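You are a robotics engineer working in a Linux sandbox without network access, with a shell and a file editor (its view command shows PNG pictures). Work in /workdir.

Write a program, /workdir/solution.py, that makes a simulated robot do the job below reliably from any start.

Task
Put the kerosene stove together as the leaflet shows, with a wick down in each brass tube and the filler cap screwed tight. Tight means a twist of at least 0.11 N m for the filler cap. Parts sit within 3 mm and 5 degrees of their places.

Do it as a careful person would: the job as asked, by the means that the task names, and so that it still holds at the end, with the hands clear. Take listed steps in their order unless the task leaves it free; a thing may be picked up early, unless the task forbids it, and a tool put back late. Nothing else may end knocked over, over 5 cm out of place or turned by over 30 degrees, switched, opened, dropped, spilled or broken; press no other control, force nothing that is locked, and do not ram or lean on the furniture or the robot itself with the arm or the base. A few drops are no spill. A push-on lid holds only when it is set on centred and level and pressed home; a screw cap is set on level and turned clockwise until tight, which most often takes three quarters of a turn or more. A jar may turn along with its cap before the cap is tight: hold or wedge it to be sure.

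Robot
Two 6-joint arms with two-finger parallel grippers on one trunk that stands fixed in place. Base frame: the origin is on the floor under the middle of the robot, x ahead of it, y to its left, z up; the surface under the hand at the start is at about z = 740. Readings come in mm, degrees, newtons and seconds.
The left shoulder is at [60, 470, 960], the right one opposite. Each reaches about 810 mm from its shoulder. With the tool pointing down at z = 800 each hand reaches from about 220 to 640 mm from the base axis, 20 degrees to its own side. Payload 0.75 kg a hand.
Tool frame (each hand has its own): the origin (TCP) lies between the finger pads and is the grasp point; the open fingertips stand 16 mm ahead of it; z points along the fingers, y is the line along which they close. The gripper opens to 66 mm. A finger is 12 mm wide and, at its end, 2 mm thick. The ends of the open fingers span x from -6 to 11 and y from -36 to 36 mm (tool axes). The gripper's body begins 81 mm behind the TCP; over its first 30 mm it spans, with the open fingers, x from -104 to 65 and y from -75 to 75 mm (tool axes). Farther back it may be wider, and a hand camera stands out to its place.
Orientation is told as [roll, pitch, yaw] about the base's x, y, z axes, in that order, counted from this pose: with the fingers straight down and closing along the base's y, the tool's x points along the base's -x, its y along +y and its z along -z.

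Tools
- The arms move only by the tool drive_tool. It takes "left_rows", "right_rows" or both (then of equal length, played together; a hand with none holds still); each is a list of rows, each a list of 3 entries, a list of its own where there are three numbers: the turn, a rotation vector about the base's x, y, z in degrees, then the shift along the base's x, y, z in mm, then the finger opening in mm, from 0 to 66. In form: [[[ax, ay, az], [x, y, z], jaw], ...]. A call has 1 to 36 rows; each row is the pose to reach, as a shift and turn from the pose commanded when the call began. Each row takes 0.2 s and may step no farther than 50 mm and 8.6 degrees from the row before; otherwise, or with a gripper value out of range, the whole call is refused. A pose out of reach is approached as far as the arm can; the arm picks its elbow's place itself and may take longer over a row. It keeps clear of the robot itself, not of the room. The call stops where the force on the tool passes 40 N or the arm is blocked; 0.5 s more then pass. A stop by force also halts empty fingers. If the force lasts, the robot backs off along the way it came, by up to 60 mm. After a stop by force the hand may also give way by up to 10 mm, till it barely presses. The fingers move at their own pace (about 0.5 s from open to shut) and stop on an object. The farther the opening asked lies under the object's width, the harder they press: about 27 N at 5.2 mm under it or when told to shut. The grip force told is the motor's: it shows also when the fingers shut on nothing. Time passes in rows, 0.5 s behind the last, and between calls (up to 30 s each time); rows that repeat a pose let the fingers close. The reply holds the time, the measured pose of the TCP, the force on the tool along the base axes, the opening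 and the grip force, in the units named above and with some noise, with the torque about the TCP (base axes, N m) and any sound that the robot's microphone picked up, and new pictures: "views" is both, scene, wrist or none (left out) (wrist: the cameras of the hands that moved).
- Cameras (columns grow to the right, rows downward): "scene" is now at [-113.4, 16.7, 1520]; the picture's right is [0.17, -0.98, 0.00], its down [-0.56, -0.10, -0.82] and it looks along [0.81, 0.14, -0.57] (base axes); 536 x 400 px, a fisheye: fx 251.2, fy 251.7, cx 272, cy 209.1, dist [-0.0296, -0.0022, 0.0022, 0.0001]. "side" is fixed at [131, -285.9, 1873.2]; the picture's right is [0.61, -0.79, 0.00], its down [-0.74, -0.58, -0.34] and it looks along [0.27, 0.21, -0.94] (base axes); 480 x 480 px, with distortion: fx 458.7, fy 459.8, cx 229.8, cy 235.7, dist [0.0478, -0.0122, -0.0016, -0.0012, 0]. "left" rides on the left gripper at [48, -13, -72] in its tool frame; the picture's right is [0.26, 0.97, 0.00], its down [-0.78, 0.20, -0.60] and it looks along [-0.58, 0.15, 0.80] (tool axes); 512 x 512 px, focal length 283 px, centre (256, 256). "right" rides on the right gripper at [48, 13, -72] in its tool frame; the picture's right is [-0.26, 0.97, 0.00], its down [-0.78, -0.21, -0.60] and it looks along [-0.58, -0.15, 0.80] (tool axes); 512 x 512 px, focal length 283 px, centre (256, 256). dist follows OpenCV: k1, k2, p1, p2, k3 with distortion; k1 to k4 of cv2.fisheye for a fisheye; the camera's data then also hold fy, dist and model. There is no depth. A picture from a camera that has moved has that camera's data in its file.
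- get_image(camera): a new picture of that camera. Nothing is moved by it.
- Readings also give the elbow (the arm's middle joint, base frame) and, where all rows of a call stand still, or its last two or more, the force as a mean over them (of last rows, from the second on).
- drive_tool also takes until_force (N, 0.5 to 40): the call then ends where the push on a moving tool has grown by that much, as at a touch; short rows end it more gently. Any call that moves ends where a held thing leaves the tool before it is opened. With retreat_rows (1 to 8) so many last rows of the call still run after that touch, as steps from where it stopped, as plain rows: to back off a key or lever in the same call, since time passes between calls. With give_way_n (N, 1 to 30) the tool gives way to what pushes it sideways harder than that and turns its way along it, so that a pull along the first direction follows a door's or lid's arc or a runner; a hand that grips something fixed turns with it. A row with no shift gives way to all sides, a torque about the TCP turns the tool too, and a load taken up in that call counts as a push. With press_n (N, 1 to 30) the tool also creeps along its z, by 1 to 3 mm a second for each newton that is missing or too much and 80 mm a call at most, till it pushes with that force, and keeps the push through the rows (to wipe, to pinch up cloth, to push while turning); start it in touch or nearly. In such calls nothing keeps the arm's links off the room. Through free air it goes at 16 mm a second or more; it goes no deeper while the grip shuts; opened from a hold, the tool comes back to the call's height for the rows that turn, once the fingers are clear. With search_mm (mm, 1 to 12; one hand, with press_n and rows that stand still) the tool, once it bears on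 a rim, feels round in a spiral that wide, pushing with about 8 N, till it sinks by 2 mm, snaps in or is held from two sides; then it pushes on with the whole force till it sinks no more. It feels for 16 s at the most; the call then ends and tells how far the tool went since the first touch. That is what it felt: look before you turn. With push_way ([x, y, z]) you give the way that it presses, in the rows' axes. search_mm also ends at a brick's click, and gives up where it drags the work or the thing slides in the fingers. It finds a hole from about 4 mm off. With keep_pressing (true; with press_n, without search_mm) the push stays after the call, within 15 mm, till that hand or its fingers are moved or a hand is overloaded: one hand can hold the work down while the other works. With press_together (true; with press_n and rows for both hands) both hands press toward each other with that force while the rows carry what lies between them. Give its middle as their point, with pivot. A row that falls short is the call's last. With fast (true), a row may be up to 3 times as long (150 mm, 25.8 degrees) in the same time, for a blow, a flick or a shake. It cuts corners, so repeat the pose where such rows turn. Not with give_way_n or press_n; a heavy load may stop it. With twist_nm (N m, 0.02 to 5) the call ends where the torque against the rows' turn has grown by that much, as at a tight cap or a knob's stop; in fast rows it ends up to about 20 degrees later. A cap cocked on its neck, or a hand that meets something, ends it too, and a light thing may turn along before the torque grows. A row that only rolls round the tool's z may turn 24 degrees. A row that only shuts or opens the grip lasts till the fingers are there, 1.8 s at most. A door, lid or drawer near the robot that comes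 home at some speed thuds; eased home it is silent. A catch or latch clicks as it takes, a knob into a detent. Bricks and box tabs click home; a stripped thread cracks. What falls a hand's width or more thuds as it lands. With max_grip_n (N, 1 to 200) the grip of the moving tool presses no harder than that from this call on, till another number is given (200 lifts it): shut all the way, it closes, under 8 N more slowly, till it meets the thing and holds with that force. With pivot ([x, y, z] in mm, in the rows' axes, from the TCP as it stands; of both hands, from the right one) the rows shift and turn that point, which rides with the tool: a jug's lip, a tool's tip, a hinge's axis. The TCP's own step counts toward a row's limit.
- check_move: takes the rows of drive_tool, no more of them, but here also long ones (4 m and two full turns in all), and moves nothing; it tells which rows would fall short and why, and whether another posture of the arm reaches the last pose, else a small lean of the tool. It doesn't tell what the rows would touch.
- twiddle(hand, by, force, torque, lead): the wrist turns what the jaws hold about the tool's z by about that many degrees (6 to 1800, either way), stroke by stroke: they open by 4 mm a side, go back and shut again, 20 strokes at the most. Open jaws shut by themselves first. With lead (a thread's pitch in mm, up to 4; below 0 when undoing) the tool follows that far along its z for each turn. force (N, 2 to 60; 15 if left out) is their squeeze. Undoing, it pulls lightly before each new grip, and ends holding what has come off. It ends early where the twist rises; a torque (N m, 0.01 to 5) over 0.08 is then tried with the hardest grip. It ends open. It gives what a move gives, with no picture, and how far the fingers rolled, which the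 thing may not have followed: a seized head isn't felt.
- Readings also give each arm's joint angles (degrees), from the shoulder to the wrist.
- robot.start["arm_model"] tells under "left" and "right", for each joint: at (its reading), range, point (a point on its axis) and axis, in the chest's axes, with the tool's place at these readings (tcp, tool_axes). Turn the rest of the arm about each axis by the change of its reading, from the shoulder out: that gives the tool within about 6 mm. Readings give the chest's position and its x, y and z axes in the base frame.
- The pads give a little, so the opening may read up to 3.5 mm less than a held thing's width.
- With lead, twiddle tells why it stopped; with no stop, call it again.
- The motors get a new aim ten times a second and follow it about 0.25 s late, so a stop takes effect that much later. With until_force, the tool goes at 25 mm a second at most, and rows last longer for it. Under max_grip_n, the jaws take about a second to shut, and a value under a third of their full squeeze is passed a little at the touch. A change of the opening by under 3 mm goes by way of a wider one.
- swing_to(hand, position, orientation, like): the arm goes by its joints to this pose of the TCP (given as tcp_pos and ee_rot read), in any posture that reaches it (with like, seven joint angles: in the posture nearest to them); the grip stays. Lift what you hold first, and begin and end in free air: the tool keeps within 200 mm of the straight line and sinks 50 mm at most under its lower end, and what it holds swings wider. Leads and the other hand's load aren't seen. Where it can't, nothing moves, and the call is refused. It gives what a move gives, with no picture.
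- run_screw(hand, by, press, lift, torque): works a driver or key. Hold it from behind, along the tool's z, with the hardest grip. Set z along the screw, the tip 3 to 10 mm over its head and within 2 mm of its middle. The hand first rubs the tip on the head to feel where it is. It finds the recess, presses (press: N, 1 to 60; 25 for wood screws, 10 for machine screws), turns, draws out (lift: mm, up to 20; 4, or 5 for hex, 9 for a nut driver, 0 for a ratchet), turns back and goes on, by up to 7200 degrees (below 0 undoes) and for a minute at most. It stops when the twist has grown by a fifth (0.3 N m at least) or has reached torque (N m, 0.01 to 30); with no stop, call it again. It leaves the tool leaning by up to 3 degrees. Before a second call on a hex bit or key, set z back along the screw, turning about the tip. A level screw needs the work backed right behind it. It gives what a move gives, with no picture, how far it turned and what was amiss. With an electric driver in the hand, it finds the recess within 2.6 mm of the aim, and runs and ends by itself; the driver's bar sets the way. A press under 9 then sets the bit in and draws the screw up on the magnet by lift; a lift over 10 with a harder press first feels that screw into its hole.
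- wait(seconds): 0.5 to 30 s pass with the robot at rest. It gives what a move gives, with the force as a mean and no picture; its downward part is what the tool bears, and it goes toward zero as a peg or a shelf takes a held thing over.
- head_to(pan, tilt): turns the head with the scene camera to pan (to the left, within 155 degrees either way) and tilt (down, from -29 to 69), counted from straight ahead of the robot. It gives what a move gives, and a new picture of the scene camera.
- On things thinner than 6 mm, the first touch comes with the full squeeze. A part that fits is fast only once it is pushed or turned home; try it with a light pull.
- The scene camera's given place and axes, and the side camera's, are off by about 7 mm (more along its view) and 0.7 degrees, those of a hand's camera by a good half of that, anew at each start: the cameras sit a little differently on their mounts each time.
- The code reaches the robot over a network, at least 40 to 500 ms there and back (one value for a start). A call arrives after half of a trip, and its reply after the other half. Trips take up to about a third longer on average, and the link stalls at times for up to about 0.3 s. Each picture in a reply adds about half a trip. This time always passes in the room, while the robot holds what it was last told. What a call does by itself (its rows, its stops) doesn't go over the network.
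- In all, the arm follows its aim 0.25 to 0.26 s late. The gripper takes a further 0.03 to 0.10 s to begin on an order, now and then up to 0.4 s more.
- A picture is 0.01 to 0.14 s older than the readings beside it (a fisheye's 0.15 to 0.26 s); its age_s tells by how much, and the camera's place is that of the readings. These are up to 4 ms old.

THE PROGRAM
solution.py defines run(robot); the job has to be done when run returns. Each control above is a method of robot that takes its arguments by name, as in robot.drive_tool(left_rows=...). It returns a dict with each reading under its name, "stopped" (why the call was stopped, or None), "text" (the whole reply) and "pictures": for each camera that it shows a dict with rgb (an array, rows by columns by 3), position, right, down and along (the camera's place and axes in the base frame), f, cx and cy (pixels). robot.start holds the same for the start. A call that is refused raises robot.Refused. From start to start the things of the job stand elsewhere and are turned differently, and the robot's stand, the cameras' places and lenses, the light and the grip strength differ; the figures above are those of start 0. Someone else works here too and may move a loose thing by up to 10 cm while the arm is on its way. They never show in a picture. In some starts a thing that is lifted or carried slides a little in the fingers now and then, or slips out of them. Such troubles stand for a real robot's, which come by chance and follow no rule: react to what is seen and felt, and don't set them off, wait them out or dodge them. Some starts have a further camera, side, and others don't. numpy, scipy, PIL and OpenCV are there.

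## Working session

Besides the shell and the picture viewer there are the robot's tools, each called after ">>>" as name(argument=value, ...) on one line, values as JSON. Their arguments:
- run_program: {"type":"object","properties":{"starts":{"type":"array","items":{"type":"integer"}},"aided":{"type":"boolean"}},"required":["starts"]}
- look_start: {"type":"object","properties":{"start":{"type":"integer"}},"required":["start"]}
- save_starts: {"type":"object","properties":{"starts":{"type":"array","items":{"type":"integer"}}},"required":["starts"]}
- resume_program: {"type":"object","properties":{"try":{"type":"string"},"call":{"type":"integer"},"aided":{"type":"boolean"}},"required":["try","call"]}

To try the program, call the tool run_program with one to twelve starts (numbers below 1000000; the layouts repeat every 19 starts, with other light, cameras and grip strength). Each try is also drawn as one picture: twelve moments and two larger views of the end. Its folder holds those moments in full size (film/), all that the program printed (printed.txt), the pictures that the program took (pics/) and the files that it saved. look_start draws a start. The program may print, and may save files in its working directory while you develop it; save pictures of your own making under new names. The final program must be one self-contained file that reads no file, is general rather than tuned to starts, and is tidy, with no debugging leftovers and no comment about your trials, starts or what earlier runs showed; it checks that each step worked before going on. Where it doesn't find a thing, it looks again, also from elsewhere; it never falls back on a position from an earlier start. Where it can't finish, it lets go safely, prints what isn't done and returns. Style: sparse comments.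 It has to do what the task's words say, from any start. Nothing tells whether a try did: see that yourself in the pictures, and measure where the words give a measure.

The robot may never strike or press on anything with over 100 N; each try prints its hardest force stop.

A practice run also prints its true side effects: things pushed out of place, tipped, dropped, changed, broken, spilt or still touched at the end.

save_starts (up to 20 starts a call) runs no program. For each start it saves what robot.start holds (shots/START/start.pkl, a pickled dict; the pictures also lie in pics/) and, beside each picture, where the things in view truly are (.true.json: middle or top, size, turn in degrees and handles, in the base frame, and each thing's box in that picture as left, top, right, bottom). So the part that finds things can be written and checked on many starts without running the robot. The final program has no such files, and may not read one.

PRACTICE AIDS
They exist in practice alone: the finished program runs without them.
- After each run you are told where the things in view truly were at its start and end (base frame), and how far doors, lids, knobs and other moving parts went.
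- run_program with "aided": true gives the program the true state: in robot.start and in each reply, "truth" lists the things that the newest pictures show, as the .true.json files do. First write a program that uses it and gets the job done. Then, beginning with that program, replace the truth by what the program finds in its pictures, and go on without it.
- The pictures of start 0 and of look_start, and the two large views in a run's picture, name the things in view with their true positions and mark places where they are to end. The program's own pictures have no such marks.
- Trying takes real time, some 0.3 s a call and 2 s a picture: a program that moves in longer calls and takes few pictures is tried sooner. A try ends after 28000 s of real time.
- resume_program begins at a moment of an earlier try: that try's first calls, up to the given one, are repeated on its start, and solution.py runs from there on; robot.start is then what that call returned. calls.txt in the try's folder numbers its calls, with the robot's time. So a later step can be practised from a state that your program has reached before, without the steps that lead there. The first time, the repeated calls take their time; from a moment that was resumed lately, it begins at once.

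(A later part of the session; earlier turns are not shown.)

```bash
cd /workdir; cat src/g_world* src/h_motion* src/i_search*
```

```text
# ---------------------------------------------------------------- things and how they are seen

class Thing:
    """A rigid thing whose pose is kept relative to its carrier: the table, a hand, the block or the tank."""

    def __init__(self, name, shape, belief, period=0):
        self.name, self.shape, self.belief, self.period = name, shape, belief, period
        self.state = belief.claim([0] * 6)
        self.carrier, self.offset, self.known, self.heading = None, np.eye(4), False, None
        self.handled, self.socket = False, None

    @property
    def parts(self):
        return [self.state] + (self.carrier.parts if self.carrier else [])

    @property
    def place(self):
        return self.pose()[:3, 3]

    def local(self, x=None):
        return self.offset @ to_pose((self.belief.x if x is None else x)[self.state])

    @property
    def lying(self):
        return lean(self.pose()) > 40

    def middle(self, frame):
        return apply(frame, (0, 0, self.shape.height / 2))

    def pose(self, x=None):
        if self.carrier is None:
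            return self.local(x)
        return (self.carrier.tool(x=x) if isinstance(self.carrier, Arm) else self.carrier.pose(x)) @ self.local(x)

    def put(self, carrier, offset, sigmas=(0,) * 6):
        self.carrier, self.offset, self.known = carrier, offset, True
        self.belief.fade(self.state, 0, sigmas)

    def stand(self, frame, doubt, turned=5):
        self.put(None, shift(frame[0, 3], frame[1, 3], TABLE) @ spin(bearing(frame[:3, 0])),
                 (0.02, 0.02, turned if self.period else 0.02, doubt, doubt, 0.1))

    def doubt(self, spread):
        self.offset = self.local()
        self.belief.x[self.state] = 0
        self.belief.cov[self.state, self.state] += spread

    def leeway(self, tilt, turned, across, up):
        """A spread of the thing's pose that is given in the table's axes."""
        rot = np.kron(np.eye(2), self.pose()[:3, :3])
        return rot.T @ play(tilt, tilt, turned if self.period or self.lying else 0, across, across, up) @ rot

    def nudge(self, distance):
        """Allows for the thing having been pushed along the table by about that much."""
        self.doubt(self.leeway(0, distance / 2, distance, 0))

    def sliding(self, angle):
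        """The play of a held thing that swivels by about that much between the pads, and slides a little."""
        moves = shift(*PAD) @ pose(turn(1, 1)) @ shift(*-PAD), shift(x=0.5), shift(z=0.5)
        moves = np.array([to_vector(inv(self.local()) @ move @ self.local()) for move in moves])
        return angle ** 2 * (moves.T @ moves + play(1, 1, self.period > 0, 0.5, 0.5, 0.5) / 30)


class View:
    """A picture together with the uncertain pose of the camera that took it."""

    def __init__(self, data, arm=None, error=None):
        self.picture, self.arm, self.error = Picture(data), arm, error
        if arm:
            arm.read_pose(self.picture.camera @ inv(camera_mount(arm.side)))
            self.q = arm.q
            cover_hand(self.picture, inv(arm.camera()), arm.opening)

    def camera(self, x):
        return self.arm.tool(self.q, x) @ self.arm.camera(x) if self.arm else self.picture.camera @ to_pose(x[self.error])

    def model(self, thing):
        """The thing's pose in the camera's frame as a function of the state, and the states that matter."""
        if self.arm and thing.carrier is self.arm:
            return lambda x: inv(self.arm.camera(x)) @ thing.local(x), [self.arm.mount, thing.state]
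        own = self.arm.parts if self.arm else [self.error]
        return lambda x: inv(self.camera(x)) @ thing.pose(x), own + thing.parts


class World:
    def __init__(self, robot):
        self.robot, self.belief = robot, Filter()
        self.arms = [Arm(robot, name, self.belief) for name in ("right", "left")]
        self.head_error = self.belief.claim([0.5, 0.5, 0.5, 4, 4, 7])
        self.tank = Thing("tank", tank_shape(), self.belief, 120)
        self.block = Thing("wick block", block_shape(), self.belief, 180)
        self.cap = Thing("filler cap", cap_shape(), self.belief)
        self.narrow = Thing("narrow sleeve", narrow_shape(), self.belief)
        self.wide = Thing("wide sleeve", wide_shape(), self.belief)
        self.shield = Thing("heat shield", shield_shape(), self.belief)
        self.support = Thing("pan support", support_shape(), self.belief, 120)
        self.wicks = [Thing("wick", wick_shape(), self.belief) for _ in HOLES]
        for wick, hole in zip(self.wicks, HOLES):
            wick.put(self.block, shift(hole[0], hole[1], 6), (0.3, 0.3, 0, 0.2, 0.2, 0.1))
        self.things = [self.tank, self.shield, self.block, self.support, self.wide, self.narrow, self.cap] + self.wicks

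    def present(self):
        return [thing for thing in self.things if thing.known and getattr(thing.carrier, "known", True)]

    def guess(self, view, thing):
        """Where a thing, with all that it carries, is expected in a picture."""
        back, shape, screens = view.camera(self.belief.x), thing.shape, []
        for other in self.present():
            if other is not thing and other.carrier is not thing:
                screens.append((inv(other.pose()) @ back, other.shape.solids))
        for other in self.things:
            if other.known and other.carrier is thing:
                shape = shape.carrying(other.local(), other.shape)
        frame, spread = self.belief.expect(*view.model(thing))
        signed = thing.carrier is None or thing in self.wicks and thing.carrier not in self.arms
        return Fit(view.picture, shape, frame, spread, signed, screens)

    def match(self, view, thing, least=0.4):
        """Looks for a thing near where it is expected and learns from it; None if it is out of sight."""
        guess = self.guess(view, thing)
        return self.accept(view, thing, best_fit(guess), least) if len(guess.visible()) >= 12 else None

    def accept(self, view, thing, fit, least):
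        if fit.score < least or fit.surprise() > 30:
            return False
        self.belief.update(*view.model(thing), fit)
        thing.heading = bearing(thing.pose()[:3, 0])
        return True

    def weigh(self, thing, trials):
        """Tries several (offset, spread, views, handicap) and keeps the one that explains its pictures best."""
        belief, outcomes = self.belief, []
        before = belief.x, belief.cov
        for offset, spread, views, handicap in trials:
            belief.x, belief.cov = copy.deepcopy(before)
            thing.offset = offset
            thing.doubt(spread)
            for view in views:
                self.match(view, thing, 0.3)
            fits = [self.guess(view, thing).refine((2, 2)) for view in views]
            outcomes.append((sum(map(Fit.merit, fits)) - handicap, fits, offset, belief.x, belief.cov))
        _, fits, thing.offset, belief.x, belief.cov = max(outcomes, key=first)
        return fits

    def other(self, arm):
        return self.arms[arm is self.arms[0]]

    def view(self, arm):
        view, other = View(self.robot.get_image(camera=arm.name)["pictures"][arm.name], arm), self.other(arm)
        frame = inv(view.camera(self.belief.x)) @ other.tool()
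        if frame[2, 3] > 100:
            cover_hand(view.picture, frame, other.opening, HAND_BOXES)
        return view

    def calibrate_mount(self, views):
        """Finds how the camera sits on the hand from the open fingers, which stay sharp in a mean picture."""
        arm, picture = views[0].arm, copy.copy(views[0].picture)
        picture.log, picture.slopes = np.mean([view.picture.log for view in views], 0), {}
        picture.free = np.pad(np.ones(np.subtract(picture.free.shape, 8), np.uint8), 4)
        model = (lambda x: inv(arm.camera(x)), [arm.mount])
        fit = best_fit(Fit(picture, finger_shape(arm.opening), *self.belief.expect(*model), True), reach=3.6)
        if fit.score > 0.45:
            self.belief.update(*model, fit)
        return fit.score > 0.45


# ---------------------------------------------------------------- moving among the things

CLUTTER = 130  # no way across the table goes lower than this, as not all that stands there is known


class Trouble(Exception):
    """A step did not work."""


class Lost(Trouble):
    """A search of the whole table was in vain."""


def load_balls(frame, shape):
    points = [(x, y, 0) + polar(r, angle, z) for x, y, r, low, high, _ in shape.body
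              for z in (low, high) for angle in range(0, 360, 20 if r > 20 else 90)]
    return np.pad(apply(frame, points), ((0, 0), (0, 1)))


def raised(frame, height):
    return shift(z=max(height - frame[2, 3], 0)) @ frame


def clearance(frame, balls, solids):
    return gap(np.c_[apply(frame, balls[:, :3]), balls[:, 3]], solids)


def room_for(thing, frame, solids):
    """How far a thing standing at this pose would be from the solids."""
    balls = np.array([(x, y, 20, r) for x, y, r, _, _, _ in thing.shape.body])
    return clearance(frame, balls, solids) if len(solids) else math.inf


class Motion(World):
    def __init__(self, robot):
        super().__init__(robot)
        self.bounds, self.edge, self.brinks = {}, 0.0, []

    def bodies(self, *ignored):
        return [body for thing in self.present() if thing not in ignored and thing.carrier not in (*self.arms, *ignored)
                for body in move_solids(thing.pose(), thing.shape.body)]

    def neighbours(self, thing):
        return [*self.bounds.values(), *self.brinks, *self.bodies(thing)]

    def obstacles(self, *ignored, floor=-6, crowd=()):
        return np.array([solid(MIDDLE, 3000, 0, TABLE + floor), *self.bounds.values(), *self.bodies(*ignored), *crowd])

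    def route(self, arm, goal):
        """The lowest way to a pose that is clear: up, across by the joints, and down. Empty if there is none."""
        crowd = self.other(arm).columns(self.other(arm).q)
        balls, start, solids = hand_balls(arm.side, arm.opening), arm.tool(), self.obstacles(crowd=crowd)
        if arm.held:
            balls = np.vstack([balls, load_balls(arm.held.local(), arm.held.shape)])
        high = solids if norm((goal - start)[:2, 3]) < 80 else self.obstacles(floor=CLUTTER, crowd=crowd)

        def room(path, among=solids):
            return min(clearance(arm.tool(q), balls, among) for q in path)

        ends, options = min(room([arm.q, arm.joints(goal)]), 8), []
        for height in np.arange(max(start[2, 3], goal[2, 3]), 1200, 20):
            up, down = arm.straight(raised(start, height)), arm.straight(goal, raised(goal, height))
            over = arm.joints(raised(goal, height))
            across = list(np.linspace(up[-1], over, int(np.abs(over - up[-1]).max() / 3) + 2))
            options.append((min(room(across, high) - 20, room(up + down) - ends + 2), up + [over] + down))
            if options[-1][0] >= 0:
                break
        spare, path = max(options, key=first)
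        return path if spare > -12 else []

    @staticmethod
    def move(arm, path, *how):
        stopped = arm.follow(path, *how) if path else "no clear way"
        if stopped:
            raise Trouble("the %s arm was stopped: %s" % (arm.name, stopped))

    def travel(self, arm, goal):
        self.park(self.other(arm))
        self.move(arm, self.route(arm, goal))

    def park(self, arm):
        if arm.tool()[1, 3] * arm.side > -490 or arm.tool()[2, 3] < 1050:
            self.move(arm, self.route(arm, pointing((330, -arm.side * 520, 1080), 0, 10)))

    def vantage(self, arm, target, distance, swings, tilts=(0, 12, 24, 36), crowd=()):
        """A pose in reach from which the hand's camera sees a place from that far, or as near as can be."""
        solids, balls = self.obstacles(floor=CLUTTER, crowd=crowd), hand_balls(arm.side, 66)
        for swing, farther, tilt in itertools.product(swings, range(0, 600, 25), tilts):
            tool = pointing((0, 0, 0), bearing(target - arm.shoulder) + swing, tilt)
            sight = tool @ camera_mount(arm.side)
            tool[:3, 3] = target - apply(sight, unit(np.array([0, -0.25, 1])) * (distance + farther))
            if arm.strain(tool) < 0.8 and clearance(tool, balls, solids) > 30:
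                return tool
        raise Trouble("the %s arm cannot look there" % arm.name)

    def watch(self, holder, goal):
        """Brings the free hand to where it sees the held thing from the side as the holder goes down to a pose."""
        arm, thing, options = self.other(holder), holder.held, []
        frame, crowd = goal @ thing.local(), holder.columns(holder.q) + holder.columns(holder.joints(goal))
        focus, bodies = frame[:3, 3] + (0, 0, thing.shape.height / 2 + 15), self.bodies()
        for swing, tilt in itertools.product(range(-45, 46, 15), (35, 20)):
            with contextlib.suppress(Trouble):
                tool = self.vantage(arm, focus, 210 + thing.shape.height / 2, [swing], [tilt], crowd)
                eye = (tool @ arm.camera())[:3, 3]
                rows, shown = thing.shape.outline(apply(inv(frame), eye))
                shade = np.mean([hidden(apply(shift(z=up) @ frame, rows[shown, :3]), eye, bodies) for up in (0, 20)])
                abreast = abs(unit((focus - eye)[:2]) @ goal[:2, 1])
                options.append((norm(focus - eye) / 100 + 4 * shade - 3 * abreast - tilt / 60, tool))
        arm.jaw = 66
        path = next(filter(None, (self.route(arm, tool) for _, tool in sorted(options, key=first))), None)
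        if path:
            self.move(arm, path)


# ---------------------------------------------------------------- finding things

WORK_AREA = (220, 740), (-565, 605)


class Search(Motion):
    def sweep(self, view, thing, rest):
        """Poses on the table at which a picture may show a thing in this rest, the likeliest first."""
        camera, peaks, fits = view.camera(self.belief.x), [], []
        thing.put(None, rest)
        back, tile, period = inv(camera), (camera[2, 3] - TABLE) / 6, 180 if thing.lying else thing.period
        guess, thing.known = self.guess(view, thing), False
        guess.spread = thing.leeway(0, 0, tile / 2, 0)
        for x, y in itertools.product(*(np.arange(low + tile / 2, high, tile) for low, high in WORK_AREA)):
            if view.picture.open_at(view.picture.project(apply(back, [(x, y, TABLE)])))[0]:
                for angle in range(0, period or 1, 20):
                    guess.frame = back @ shift(x, y, TABLE) @ spin(angle) @ rest
                    peaks += guess.scan(2.5 if thing.period else 1.5, 1.15, 1, points=80)
        spread, others = thing.leeway(0.1, 8, 8, 1), self.bodies(thing)
        for _, peak in sorted(peaks, key=first, reverse=True):
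            if len(fits) < 16 and room_for(thing, camera @ peak, others) > -(25 if thing.handled else 12):
                fits.append(Fit(view.picture, guess.shape, peak, spread, True, guess.screens).refine((3, 2, 2)))
        fits.sort(key=lambda fit: -fit.support / max(fit.count, 0.45 * len(guess.shape.rows)))
        frames = [camera @ fit.frame for fit in fits if fit.score > 0.2]
        return [frame for i, frame in enumerate(frames) if all(norm((frame - f)[:2, 3]) > 30 for f in frames[:i])]

    def recognize(self, view, thing, frame):
        """Tries a thing in all its turns near a pose, and keeps it if it shows; its last heading breaks a tie."""
        def guess_at(angle):
            thing.stand(shift(*frame[:3, 3]) @ spin(angle), 14, 8)
            return self.guess(view, thing)

        def facing(fit):
            return bearing((view.camera(self.belief.x) @ fit.frame)[:3, 0])

        def rank(fit):
            return fit.merit() - (0 if thing.heading is None else abs(wrap(facing(fit) - thing.heading)) / 12)

        guesses = [guess_at(bearing(frame[:3, 0]) + angle) for angle in range(0, thing.period or 1, 30)]
        best = max(map(best_fit, guesses), key=Fit.merit)
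        if thing.period:
            best = max((best.turned(angle).refine([5]) for angle in range(0, thing.period, 5)), key=Fit.merit)
            best = max(best.refine(), best_fit(guess_at(facing(best))), key=Fit.merit)
            best = max((best.turned(angle).refine((2, 2)) for angle in range(0, 360, thing.period)), key=rank)
        fit = guess_at(facing(best))
        fit.frame = best.frame
        thing.known = fit.refine((3, 2, 2)).count > 0.15 * len(fit.shape.rows) and self.accept(view, thing, fit, 0.45)
        return thing.known

    def make_out(self, thing, place):
        """Tries the ways in which a fallen thing may lie or lean near a place, in pictures from two sides."""
        views = [self.lookout(place, 170 + thing.shape.height, swing) for swing in (-35, 35)]
        upright, side, inverted = thing.shape.rests()
        rests = [(spin(angle), 0) for angle in range(0, thing.period or 1, 15)]
        if thing is self.cap:
            rests.append((inverted, 0))
        if thing is not self.support:
            rests += [(spin(angle) @ side, 0) for angle in range(0, 180 if thing in self.wicks else 360, 20)]
        if thing is self.support:
            rests += [(shift(z=8) @ rest, 5) for rest, _ in rests]
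        elif thing in (self.narrow, self.wide, self.shield):
            rests += [(spin(angle) @ shift(-10, 0, 13) @ pose(turn(1, 15)), 5) for angle in range(0, 360, 45)]
        trials = []
        for rest, loose in rests:
            thing.put(None, shift(place[0], place[1], TABLE) @ rest)
            trials.append((thing.offset, thing.leeway(1 + loose, 8, 12, 0.5 + loose), views, loose))
        fits = self.weigh(thing, trials)
        least = 0.6 if thing in self.wicks else 0.47
        thing.known = sum(fit.support for fit in fits) > least * max(sum(fit.count for fit in fits), 40)
        return thing.known

    def lookout(self, place, distance, swing=0.0, arm=None):
        """A picture of a place, by the nearer of the empty hands unless one is named."""
        arm = arm or min(self.arms, key=lambda arm: norm(place - arm.shoulder) + 1000 * (arm.held is not None))
        arm.jaw = arm.jaw if arm.held else 66
        self.travel(arm, self.vantage(arm, place, distance, (swing, swing / 2, 0)))
        return self.view(arm)

    def overview(self):
        for arm in self.arms:
            self.park(arm)
        return View(self.robot.head_to(pan=0, tilt=48)["pictures"]["scene"], error=self.head_error)

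    def find(self, thing, overview=None):
        """Takes a close look at each place that the head's camera, and then a hand's, suggests."""
        thing.known = False
        spots = [np.array([x, y, TABLE]) for y in (0, -250, 250, -480, 480) for x in (380, 580)]
        for spot in [None] + spots:
            view = (overview or self.overview()) if spot is None else self.lookout(spot, 420)
            sweeps = [self.sweep(view, thing, rest)[:3] for rest in thing.shape.rests()[:1 + thing.handled]]
            places = []
            for frame in itertools.chain(*itertools.zip_longest(*sweeps[::-1 if thing in self.wicks else 1])):
                if frame is not None and all(norm(thing.middle(frame) - place) > 20 for place in places):
                    places.append(thing.middle(frame))
                    if (self.make_out(thing, places[-1]) if thing.handled else
                            self.recognize(self.lookout(places[-1], 220 + thing.shape.height / 2), thing, frame)):
                        return self.fence()
        raise Lost("the %s is nowhere to be seen" % thing.name)

    def fence(self):
        """Keeps the hands off the leaflet behind the tank and off whatever stands beyond the stove's parts."""
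        if self.tank.known:
            self.bounds.setdefault("leaflet", solid(self.tank.place + (500, 0, 0), 300, 0, TABLE + 270))
        if all(thing.known for thing in self.things[:7]):
            self.edge = max(self.edge, *(thing.place[1] + 85 for thing in self.things[:7]))
            self.bounds["beyond"] = solid((400, self.edge + 3000), 3000, 0, TABLE + CLUTTER)

    def look(self, arm, *needed):
        """Checks the things that the hand is to work on, and those that stand near it."""
        view, tool = self.view(arm), arm.tool()[:3, 3]
        for thing in self.present():
            if thing not in needed and thing.carrier is None and norm((thing.place - tool)[:2]) < 250:
                if len(self.guess(view, thing).visible()) > 0.45 * len(thing.shape.rows):
                    self.track(view, thing, 0.25)
        for thing in needed:
            self.track(view, thing, 0.3)
        return view

    def track(self, view, thing, least):
        thing.nudge(0.1)
        if self.match(view, thing, least) is False:
            thing.nudge(5)
            self.belief.fade(view.arm.wander, 0, 2.5 * np.array(Arm.WANDER))
            if not self.match(view, thing, least + 0.1):
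                thing.known = False
                raise Trouble("the %s is not where it was" % thing.name)

    def calibrate(self, arm):
        """Learns the errors of an arm and its camera from several views of the table."""
        views = []
        for distance, swing in ((330, 0), (280, 35), (280, -35), (240, 0)):
            views.append(self.lookout(self.tank.place + (0, 0, 90), distance, swing, arm))
            if len(views) == 3:
                self.calibrate_mount(views)
            for thing in self.present():
                if thing.carrier is None and thing is not self.tank:
                    if len(self.guess(views[-1], thing).visible()) > 40:
                        self.match(views[-1], thing, 0.5)
            if not self.match(views[-1], self.tank):
                self.find(self.tank)

    def survey(self):
        """Finds the parts and calibrates the arms. The table is sure to reach only as far as the parts do."""
        for arm in self.arms:
            self.move(arm, [arm.joints(pointing((*arm.tool()[:2, 3], 1060), 0, 10))])
        overview = self.overview()
        for thing in self.things[:7]:
            if not thing.known:
                self.find(thing, overview)
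        for arm in self.arms:
            self.calibrate(arm)
        near, right = np.min([(x - r, y - r) for x, y, r, _, _, _ in self.bodies()], 0) - 12
        self.brinks = [solid(place, 9000, 0, 2000) for place in ((near - 9000, 0), (400, right - 9000))]
        return True
```

```bash
cd /workdir; cat src/j_plan* src/k_steps*
```

```text
# ---------------------------------------------------------------- which hand, and how

EASY, POSSIBLE = 0.9, 1.15
CAP_LOOSE, CAP_HOME, CAP_PITCH = 65.0, 59.0, 2.0

# grips, slants: tool poses in the part's frame, for when it stands and for when it lies.
# jaws: the openings to go round it, while holding it, and to let it go.
# fall, entry, rise: the heights over a seat at which it is let go, leaves its guide, and clears all else.
Handling = collections.namedtuple("Handling", "grips slants jaws seats fall entry rise")
Choice = collections.namedtuple("Choice", "cost arm grip angle")
NO_CHOICE = Choice(math.inf, None, None, 0)


def cheapest(choices):
    return min([NO_CHOICE, *choices], key=lambda choice: choice.cost)


def grasp(point, tilt):
    return pointing(point, 0, tilt) @ shift(*-PAD)


def axis_grips(height, tilts):
    return [grasp((0, 0, height), tilt) for tilt in tilts]


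def wall_grips(radius, height, tilts):
    return [grasp((0, side * radius, height), tilt) @ shift(x=-tilt / 20) for tilt in tilts for side in (1, -1)]


def fin_grips():
    return [spin(fin - 90 * side) @ grasp((0, side * 60, 9.2 + tilt / 12), tilt) @ shift(x=-tilt / 12)
            for tilt in (0, 12, 25) for side in (1, -1) for fin in (30, 90)]


def towed(frame, post, step):
    """Where the tank slides to when one post is drawn a short way."""
    lever = frame[:3, :3] @ post
    swing = np.cross(lever, step) / (107 ** 2 + lever @ lever)
    return shift(*step - np.cross(swing, lever)) @ frame @ spin(math.degrees(swing[2]))


class Planner(Search):
    def __init__(self, robot):
        super().__init__(robot)
        self.misses = collections.Counter()
        burner, tilts, slants = [shift(z=92)], (0, 15, 25, 35), (-50, -40, 50)
        wick = Handling(axis_grips(48, (*tilts, 45)), [grip @ shift(-1.5, 0, -4.5) for grip in axis_grips(48, slants)],
                        (24, 8.3, 20), [shift(*tube[:2], 72) for tube in TUBES], 18, 32, 58)
        self.handling = {
            self.cap: Handling(axis_grips(11, (0, 10, 20, 30)), axis_grips(10, slants) + axis_grips(5, (140, -138)),
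                               (44, 28.5, 40), [shift(*NECK[:2], CAP_LOOSE)], -2, 7, 45),
            self.narrow: Handling(axis_grips(69, tilts), axis_grips(69, slants), (66, 54.6, 64), burner, -1, 11, 48),
            self.wide: Handling(wall_grips(47, 69, tilts), wall_grips(47, 69, slants), (18, 2.4, 10), burner, -1, 11, 90),
            self.shield: Handling(wall_grips(61.8, 85, tilts), wall_grips(61.8, 85, slants), (18, 2.4, 10),
                                  burner, -1, 11, 115),
            self.support: Handling(fin_grips(), [], (52, 35.6, 46), [shift(z=190)], 2, 12, 35),
            **{thing: wick for thing in self.wicks}}

    @staticmethod
    def effort(arm, tool, balls, rise, solids, limit=EASY):
        """How hard it is for a hand to come straight down to a pose; infinite where it should not try."""
        if norm(apply(tool, (0, 0, -HAND)) - arm.shoulder) > REACH + 25:
            return math.inf
        strain = max(arm.strain(tool), arm.strain(shift(z=rise) @ tool))
        if strain > limit:
            return math.inf
        squeeze = max(0, 12 - min(clearance(shift(z=h) @ tool, balls, solids) for h in (0, rise / 3, rise))) / 10
        twist = abs(wrap(bearing(-tool[:3, 0]) - bearing(tool[:3, 3] - arm.shoulder)))
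        tilt = 180 - lean(tool)
        return strain ** 2 + squeeze ** 2 + twist / 1000 + tilt / 120 if squeeze < limit else math.inf

    def best_turn(self, arm, thing, frame, grip, opening, rise, solids, limit=EASY, step=10):
        """The best turn of a grip about the thing's axis. A grip that has failed lately costs more."""
        balls, extra = hand_balls(arm.side, opening), 0.3 * self.misses[arm, grip.tobytes()]
        return cheapest(Choice(self.effort(arm, frame @ spin(angle) @ grip, balls, rise, solids, limit) + extra,
                               arm, grip, angle) for angle in range(0, 360, thing.period or step))

    def turn_at(self, arm, thing, seat, grip, solids, limit=EASY):
        way = self.handling[thing]
        return self.best_turn(arm, thing, shift(z=way.fall) @ seat, grip, way.jaws[2], way.rise - way.fall, solids, limit)

    def ways_to_take(self, thing, frame):
        """The best turn for each hand and grip, for a thing standing at this pose."""
        way, solids = self.handling[thing], self.obstacles(thing)
        return [self.best_turn(arm, thing, frame, grip, way.jaws[0], 45, solids)
                for arm in self.arms for grip in way.grips]

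    def ways_to_seat(self, thing, seat):
        frame, solids = self.tank.pose() @ seat, self.obstacles(thing)
        return [self.turn_at(arm, thing, frame, grip, solids) for arm in self.arms for grip in self.handling[thing].grips]

    @staticmethod
    def both(takes, puts):
        """The best of the ways to take a thing that also serve to put it down."""
        return cheapest(take._replace(cost=take.cost + put.cost) for take, put in zip(takes, puts))

    def pair(self, things, seats):
        """The next thing and its seat, with the ways to take and to seat it; the hardest seat goes first."""
        takes = [self.ways_to_take(thing, thing.pose()) for thing in things]
        puts = [self.ways_to_seat(things[0], seat) for seat in seats]
        costs = np.array([[min(self.both(take, put).cost, 9 + min(cheapest(take).cost, 9) + min(cheapest(put).cost, 9))
                           for put in puts] for take in takes])
        i, k = min(zip(*linear_sum_assignment(costs)),
                   key=lambda at: costs[at] if costs[at] >= 9 else -cheapest(puts[at[1]]).cost)
        return things[i], seats[k], takes[i], puts[k]

    def way_to_right(self, thing, seats):
        """How to take a lying thing so that a quarter turn of the hand rights it, and which end then is its top."""
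        way, solids, options = self.handling[thing], self.obstacles(thing), []
        ends = thing.shape.rests()[::2] if thing in self.wicks else [np.eye(4)]
        for arm, grip in itertools.product(self.arms, way.slants):
            onward = min(self.turn_at(arm, thing, self.tank.pose() @ seat, grip, solids).cost for seat in seats)
            for end in ends:
                choice = self.best_turn(arm, thing, thing.pose() @ end, grip, way.jaws[0], 45, solids, POSSIBLE,
                                        10 if lean(thing.pose()) > 135 else 180)
                if grip[2, 2] < 0 or lean(thing.pose()) > 135:
                    options.append((choice._replace(cost=choice.cost + min(onward, 3)), end))
        return min(options, key=lambda option: option[0].cost, default=(NO_CHOICE, None))

    def stopover(self, thing, arrival, puts):
        """A free spot on the table where a thing can change hands or grip, and the way to bring it there."""
        others = self.neighbours(thing)
        spots = [shift(x, y, TABLE) for x in range(300, 570, 25) for y in range(-350, 360, 25)]
        rooms = [room_for(thing, spot, others) for spot in spots]
        ranks = [max(norm(spot[:3, 3] - arm.shoulder) for arm in self.arms) - 3 * min(room, 60)
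                 for spot, room in zip(spots, rooms)]
        best, tried = (NO_CHOICE, None), []
        for i in np.argsort(ranks):
            if rooms[i] > 12 and len(tried) < 8 and all(norm(spots[i] - spot) > 45 for spot in tried):
                tried.append(spots[i])
                there = self.ways_to_take(thing, spots[i])
                way_in = arrival(spots[i], there)
                onward = (self.both(there, puts) if puts else cheapest(there)).cost
                way_in = way_in._replace(cost=way_in.cost + onward + 5 / min(rooms[i], 50))
                best = min(best, (way_in, spots[i]), key=lambda option: option[0].cost)
        if not best[0].arm:
            raise Trouble("the %s is out of reach" % thing.name)
        return best

    def strokes(self):
        """How to turn the cap: a choice whose angle begins a stroke, and the stroke's length."""
        best, solids = (NO_CHOICE, 0), self.obstacles(self.cap)
        frame = self.tank.pose() @ shift(*NECK[:2], 61)
        for arm, grip in itertools.product(self.arms, self.handling[self.cap].grips):
            balls = hand_balls(arm.side, 40)
            costs = [self.effort(arm, frame @ spin(angle) @ grip, balls, 20, solids) for angle in range(0, 360, 10)]
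            for start, steps in itertools.product(range(36), range(2, 7)):
                cost = max(costs[start - k] for k in range(steps + 1)) + 7 / steps + (steps < 4)
                if cost < best[0].cost:
                    best = Choice(cost, arm, grip, 10 * start), 10 * steps
        return best

    def haul(self, seat, arms):
        """How to draw the tank by a post so that a seat comes nearer to one of these arms: a choice, post and shift."""
        tank, others, solids = self.tank.pose(), self.neighbours(self.tank), self.obstacles()
        least = min(room_for(self.tank, tank, others) - 1, 10)

        def draws(start):
            for post, heading in itertools.product(POSTS, range(0, 360, 20)):
                end = towed(start, post, polar(15, heading))
                for length in range(30, 130, 15):
                    end = towed(end, post, polar(15, heading))
                    if room_for(self.tank, end, others) < least:
                        break
                    yield end, post, polar(length, heading)

        def remoteness(frame):
            return min(norm((frame @ seat)[:2, 3] - arm.shoulder[:2]) for arm in arms)

        def gain(end, move, more):
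            if more:
                return max((gain(last, step, 0) for last, _, step in draws(end)), default=0) - 0.1 * norm(move)
            return min(remoteness(tank) - remoteness(end), 70) - 0.1 * norm(move)

        for more in (0, 1):
            options = [(gain(end, move, more), post, move) for end, post, move in draws(tank)]
            for _, post, move in sorted((option for option in options if option[0] > 15), key=first, reverse=True):
                beside, choices = solids[np.hypot(*(solids[:, :2] - apply(tank, post)[:2]).T) > 1], []
                for arm, tilt, angle in itertools.product(self.arms, (0, 15), range(0, 360, 15)):
                    grip, balls = shift(*post) @ spin(angle) @ grasp((0, 0, 178), tilt), hand_balls(arm.side, 40)
                    choices.append(Choice(self.effort(arm, tank @ grip, balls, 40, beside)
                                          + self.effort(arm, shift(*move) @ tank @ grip, balls, 40, self.obstacles(self.tank)),
                                          arm, grip, 0))
                if cheapest(choices).arm:
                    return cheapest(choices), post, move
        return None


# ---------------------------------------------------------------- the steps

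OVER_TANK = TABLE + 235


class Steps(Planner):
    def __init__(self, robot):
        super().__init__(robot)
        self.seated, self.turned = {}, 0.0

    def reach_down(self, arm, goal, opening, guide, slant=(0, 0)):
        """Brings the open fingers down to goal(), correcting by what the camera shows of the guide on the way."""
        def above(height):
            return shift(*height * np.array([*slant, 1])) @ goal()

        arm.jaw = opening
        self.travel(arm, raised(above(60), OVER_TANK))
        self.look(arm, guide)
        self.travel(arm, above(28))
        self.look(arm, guide)
        arm.settle(above(20), 0.8)
        self.move(arm, arm.straight(goal()), 10)
        self.look(arm, guide)
        arm.settle(goal(), 0.8, 3)

    def holds(self, arm, thing):
        return arm.opening > 0.8 and abs(arm.opening - self.handling[thing].jaws[1]) < 4

    def gauge(self, arm, *guides):
        """Finds how the held thing sits in the fingers; a slide has to explain both hands' pictures better."""
        thing = arm.held
        if not self.holds(arm, thing):
            raise Trouble("the %s has slipped" % thing.name)
        views = [self.look(hand, *guides) for hand in (self.other(arm), arm)]
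        thing.doubt(thing.sliding(1))
        fits = self.weigh(thing, [(thing.offset, thing.sliding(slide), order, slide / 2)
                                  for slide, order in ((0, views), (8, views), (8, views[::-1]))])
        if max(map(Fit.merit, fits)) < 2:
            raise Trouble("the %s does not sit in the fingers as it should" % thing.name)

    def take(self, thing, choice):
        arm, grip = choice.arm, spin(choice.angle) @ choice.grip
        self.misses[arm, choice.grip.tobytes()] += 1
        self.reach_down(arm, lambda: thing.pose() @ grip, self.handling[thing].jaws[0], thing.carrier or thing,
                        thing.pose()[:2, 2])
        arm.set_jaw(0)
        thing.handled, thing.socket = True, (thing.carrier, thing.offset) if thing.carrier else None
        if not self.holds(arm, thing):
            thing.known = False
            raise Trouble("the fingers missed the %s" % thing.name)
        if thing.carrier:
            thing.carrier.nudge(1)
        gripped = inv(arm.tool()) @ thing.pose()
        centred = shift(y=-apply(gripped @ grip, PAD)[1]) @ gripped
        thing.put(arm, centred, (0.8, 0.8, 0.8 * (thing.period > 0), 0.6, 0.6, 1))
        arm.held = thing
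        self.move(arm, arm.straight(shift(z=45) @ arm.tool()), 15)
        if not self.holds(arm, thing):
            raise Trouble("the %s has slipped" % thing.name)

    def lower(self, arm, target, way, *guides):
        """Sets the held thing down at target(), measuring it against its goal on the way."""
        thing, inward = arm.held, unit((arm.shoulder - target()[:3, 3])[:2]) * len(guides)

        def goal(height, nearer=0.0):
            return shift(*nearer * inward, height) @ target() @ inv(thing.local())

        def miss():
            return thing.place - target()[:3, 3]

        self.travel(arm, goal(max(way.rise, (OVER_TANK - 15 - target()[2, 3]) * len(guides))))
        if guides:
            self.look(arm, *guides)
            self.move(arm, arm.straight(goal(way.rise)), 20)
        self.watch(arm, goal(way.fall))
        self.gauge(arm, *guides)
        if math.isinf(self.effort(arm, goal(way.fall), hand_balls(arm.side, way.jaws[2]), 20, self.obstacles(), 1.17)):
            raise Trouble("the %s has turned in the fingers" % thing.name)
        arm.settle(goal(way.rise), 2, 2)
        self.move(arm, arm.straight(goal(way.entry + 8)), 20)
        arm.settle(goal(way.entry + 8), 1, 3)
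        self.gauge(arm, *guides)
        # Pushing down bends the arm outward, so only a miss toward the shoulder slides into the opening.
        arm.settle(goal(way.entry + 7, 1), 0.5)
        self.move(arm, arm.straight(goal(max(way.entry - 3, 3), 1)), 5, True)
        for nearer in (1, 2.5, 4)[:1 + 2 * len(guides)]:
            self.move(arm, arm.straight(goal(way.fall, nearer)), 5, True)
            if miss()[2] < max(way.entry - 7, 1.8):
                break
        for guide in guides:
            guide.nudge(0.5)
        if thing is self.cap and guides and miss()[2] < 4.5:
            return  # the thread may have caught it, and lifting it again would tip the tank
        self.gauge(arm, *guides)
        if miss()[2] > max(way.entry - 4.5, 4) or norm(miss()[:2]) > 3.5 or lean(inv(target()) @ thing.pose()) > 5:
            raise Trouble("the %s does not go down into its place" % thing.name)

    def let_go(self, arm, opening):
        arm.set_jaw(opening)
        arm.held = None
        self.move(arm, arm.straight(shift(z=40) @ arm.tool()), 15)

    def set_aside(self, arm, spot):
        thing = arm.held
        try:
            self.lower(arm, lambda: spot, self.handling[thing]._replace(fall=-2, entry=0, rise=35))
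        except Trouble:
            if not self.holds(arm, thing):
                raise
            self.travel(arm, shift(z=20) @ spot @ inv(thing.local()))
            arm.follow(arm.straight(spot @ inv(thing.local())), 5, True)
        thing.put(None, spot)
        thing.nudge(3)
        self.let_go(arm, self.handling[thing].jaws[2])

    def set_in(self, arm, seat, angle):
        thing, way = arm.held, self.handling[arm.held]
        thing.socket = self.tank, seat
        self.lower(arm, lambda: self.tank.pose() @ seat @ spin(angle), way, self.tank)
        thing.put(self.tank, seat)
        self.let_go(arm, way.jaws[2])
        self.check_seat(thing, self.tank, seat, self.other(arm))

    def check_seat(self, thing, base, seat, arm=None):
        """Makes sure that a thing sits in a seat, with more pictures from elsewhere if the first leaves a doubt."""
        self.seated.pop(thing, None)
        for swing in (None, 0, 40, -40)[arm is None:]:
            thing.put(base, seat)
            view = self.view(arm) if swing is None else self.lookout(thing.middle(base.pose() @ seat), 200, swing)
            self.track(view, base, 0.3)
            thing.doubt(play(4, 4, 3 * (thing.period > 0), 2, 2, 4))
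            thing.known = bool(self.match(view, thing, 0.5))
            miss = inv(seat) @ thing.local()
            if thing.known and abs(miss[2, 3] + 1) < 4 and norm(miss[:2, 3]) < 3.5 and lean(miss) < 4:
                thing.put(base, seat)
                if base is self.tank:
                    self.seated[thing] = seat
                return
        thing.socket = None
        raise Trouble("the %s does not sit in its place" % thing.name)

    def tow(self, seat, arms):
        """Draws the tank nearer by one of its posts, if there is room for that."""
        plan = self.haul(seat, arms)
        if plan:
            (_, arm, grip, _), post, move = plan
            self.reach_down(arm, lambda: self.tank.pose() @ grip, 40, self.tank)
            arm.set_jaw(0)
            if abs(arm.opening - 14.5) > 4:
                raise Trouble("the fingers missed the post")
            frame, start = self.tank.pose(), arm.tool()
            self.tank.known = False
            self.move(arm, arm.straight(shift(*move) @ start), 5, True)
            lag = np.clip(move - (arm.tool() - start)[:3, 3], -15, 15) * (1, 1, 0)
            self.move(arm, arm.straight(shift(*move + lag) @ start), 5, True)
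            self.move(arm, [arm.q], 5, True)
            for _ in range(10):
                frame = towed(frame, post, (arm.tool() - start)[:3, 3] * (0.1, 0.1, 0))
            self.let_go(arm, 40)
            self.tank.stand(frame, 8)
            if not self.recognize(self.lookout(frame[:3, 3] + (0, 0, 90), 300), self.tank, frame):
                raise Trouble("the tank is not where it was drawn to")
        return bool(plan)

    def screw(self, choice, length):
        """Turns the cap stroke by stroke until it has stopped the hand several times over."""
        arm, stops = choice.arm, 0

        def tool(angle, press=0.0):
            return self.cap_frame() @ shift(z=-press) @ spin(choice.angle - angle) @ choice.grip

        self.reach_down(arm, lambda: tool(0), 40, self.tank)
        for stroke in itertools.count(1):
            arm.set_jaw(0)
            if not self.holds(arm, self.cap):
                raise Trouble("the fingers missed the filler cap")
            before = arm.tool()
            stopped = arm.follow([arm.joints(tool(angle, 1.5)) for angle in range(5, length + 1, 5)], 40, True,
                                 twist_nm=0.22 if stops == 1 else 0.15)
            angle = max(wrap(bearing(before[:3, 1]) - bearing(arm.tool()[:3, 1])), 0)
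            stops = stops + 1 if stopped or stops == 1 else 0
            self.turned += angle
            self.tank.nudge(0.7)
            self.cap.offset = inv(self.tank.pose()) @ self.cap_frame()
            arm.set_jaw(40)
            if stops == 3 or self.turned > 2500:
                break
            self.move(arm, [arm.joints(tool(back)) for back in np.linspace(angle, 0, 5)[1:]], 40)
            if stroke % 3 == 0 or stopped:
                self.look(arm, self.tank)
            arm.settle(tool(0), 0.8, 2)
        self.let_go(arm, 40)
        self.check_seat(self.cap, self.tank, shift(*NECK[:2], CAP_HOME), arm)
        if stops < 3:
            raise Trouble("the filler cap does not get tight")

    def cap_frame(self):
        return self.tank.pose() @ shift(*NECK[:2], max(CAP_HOME, CAP_LOOSE - CAP_PITCH * self.turned / 360))
```

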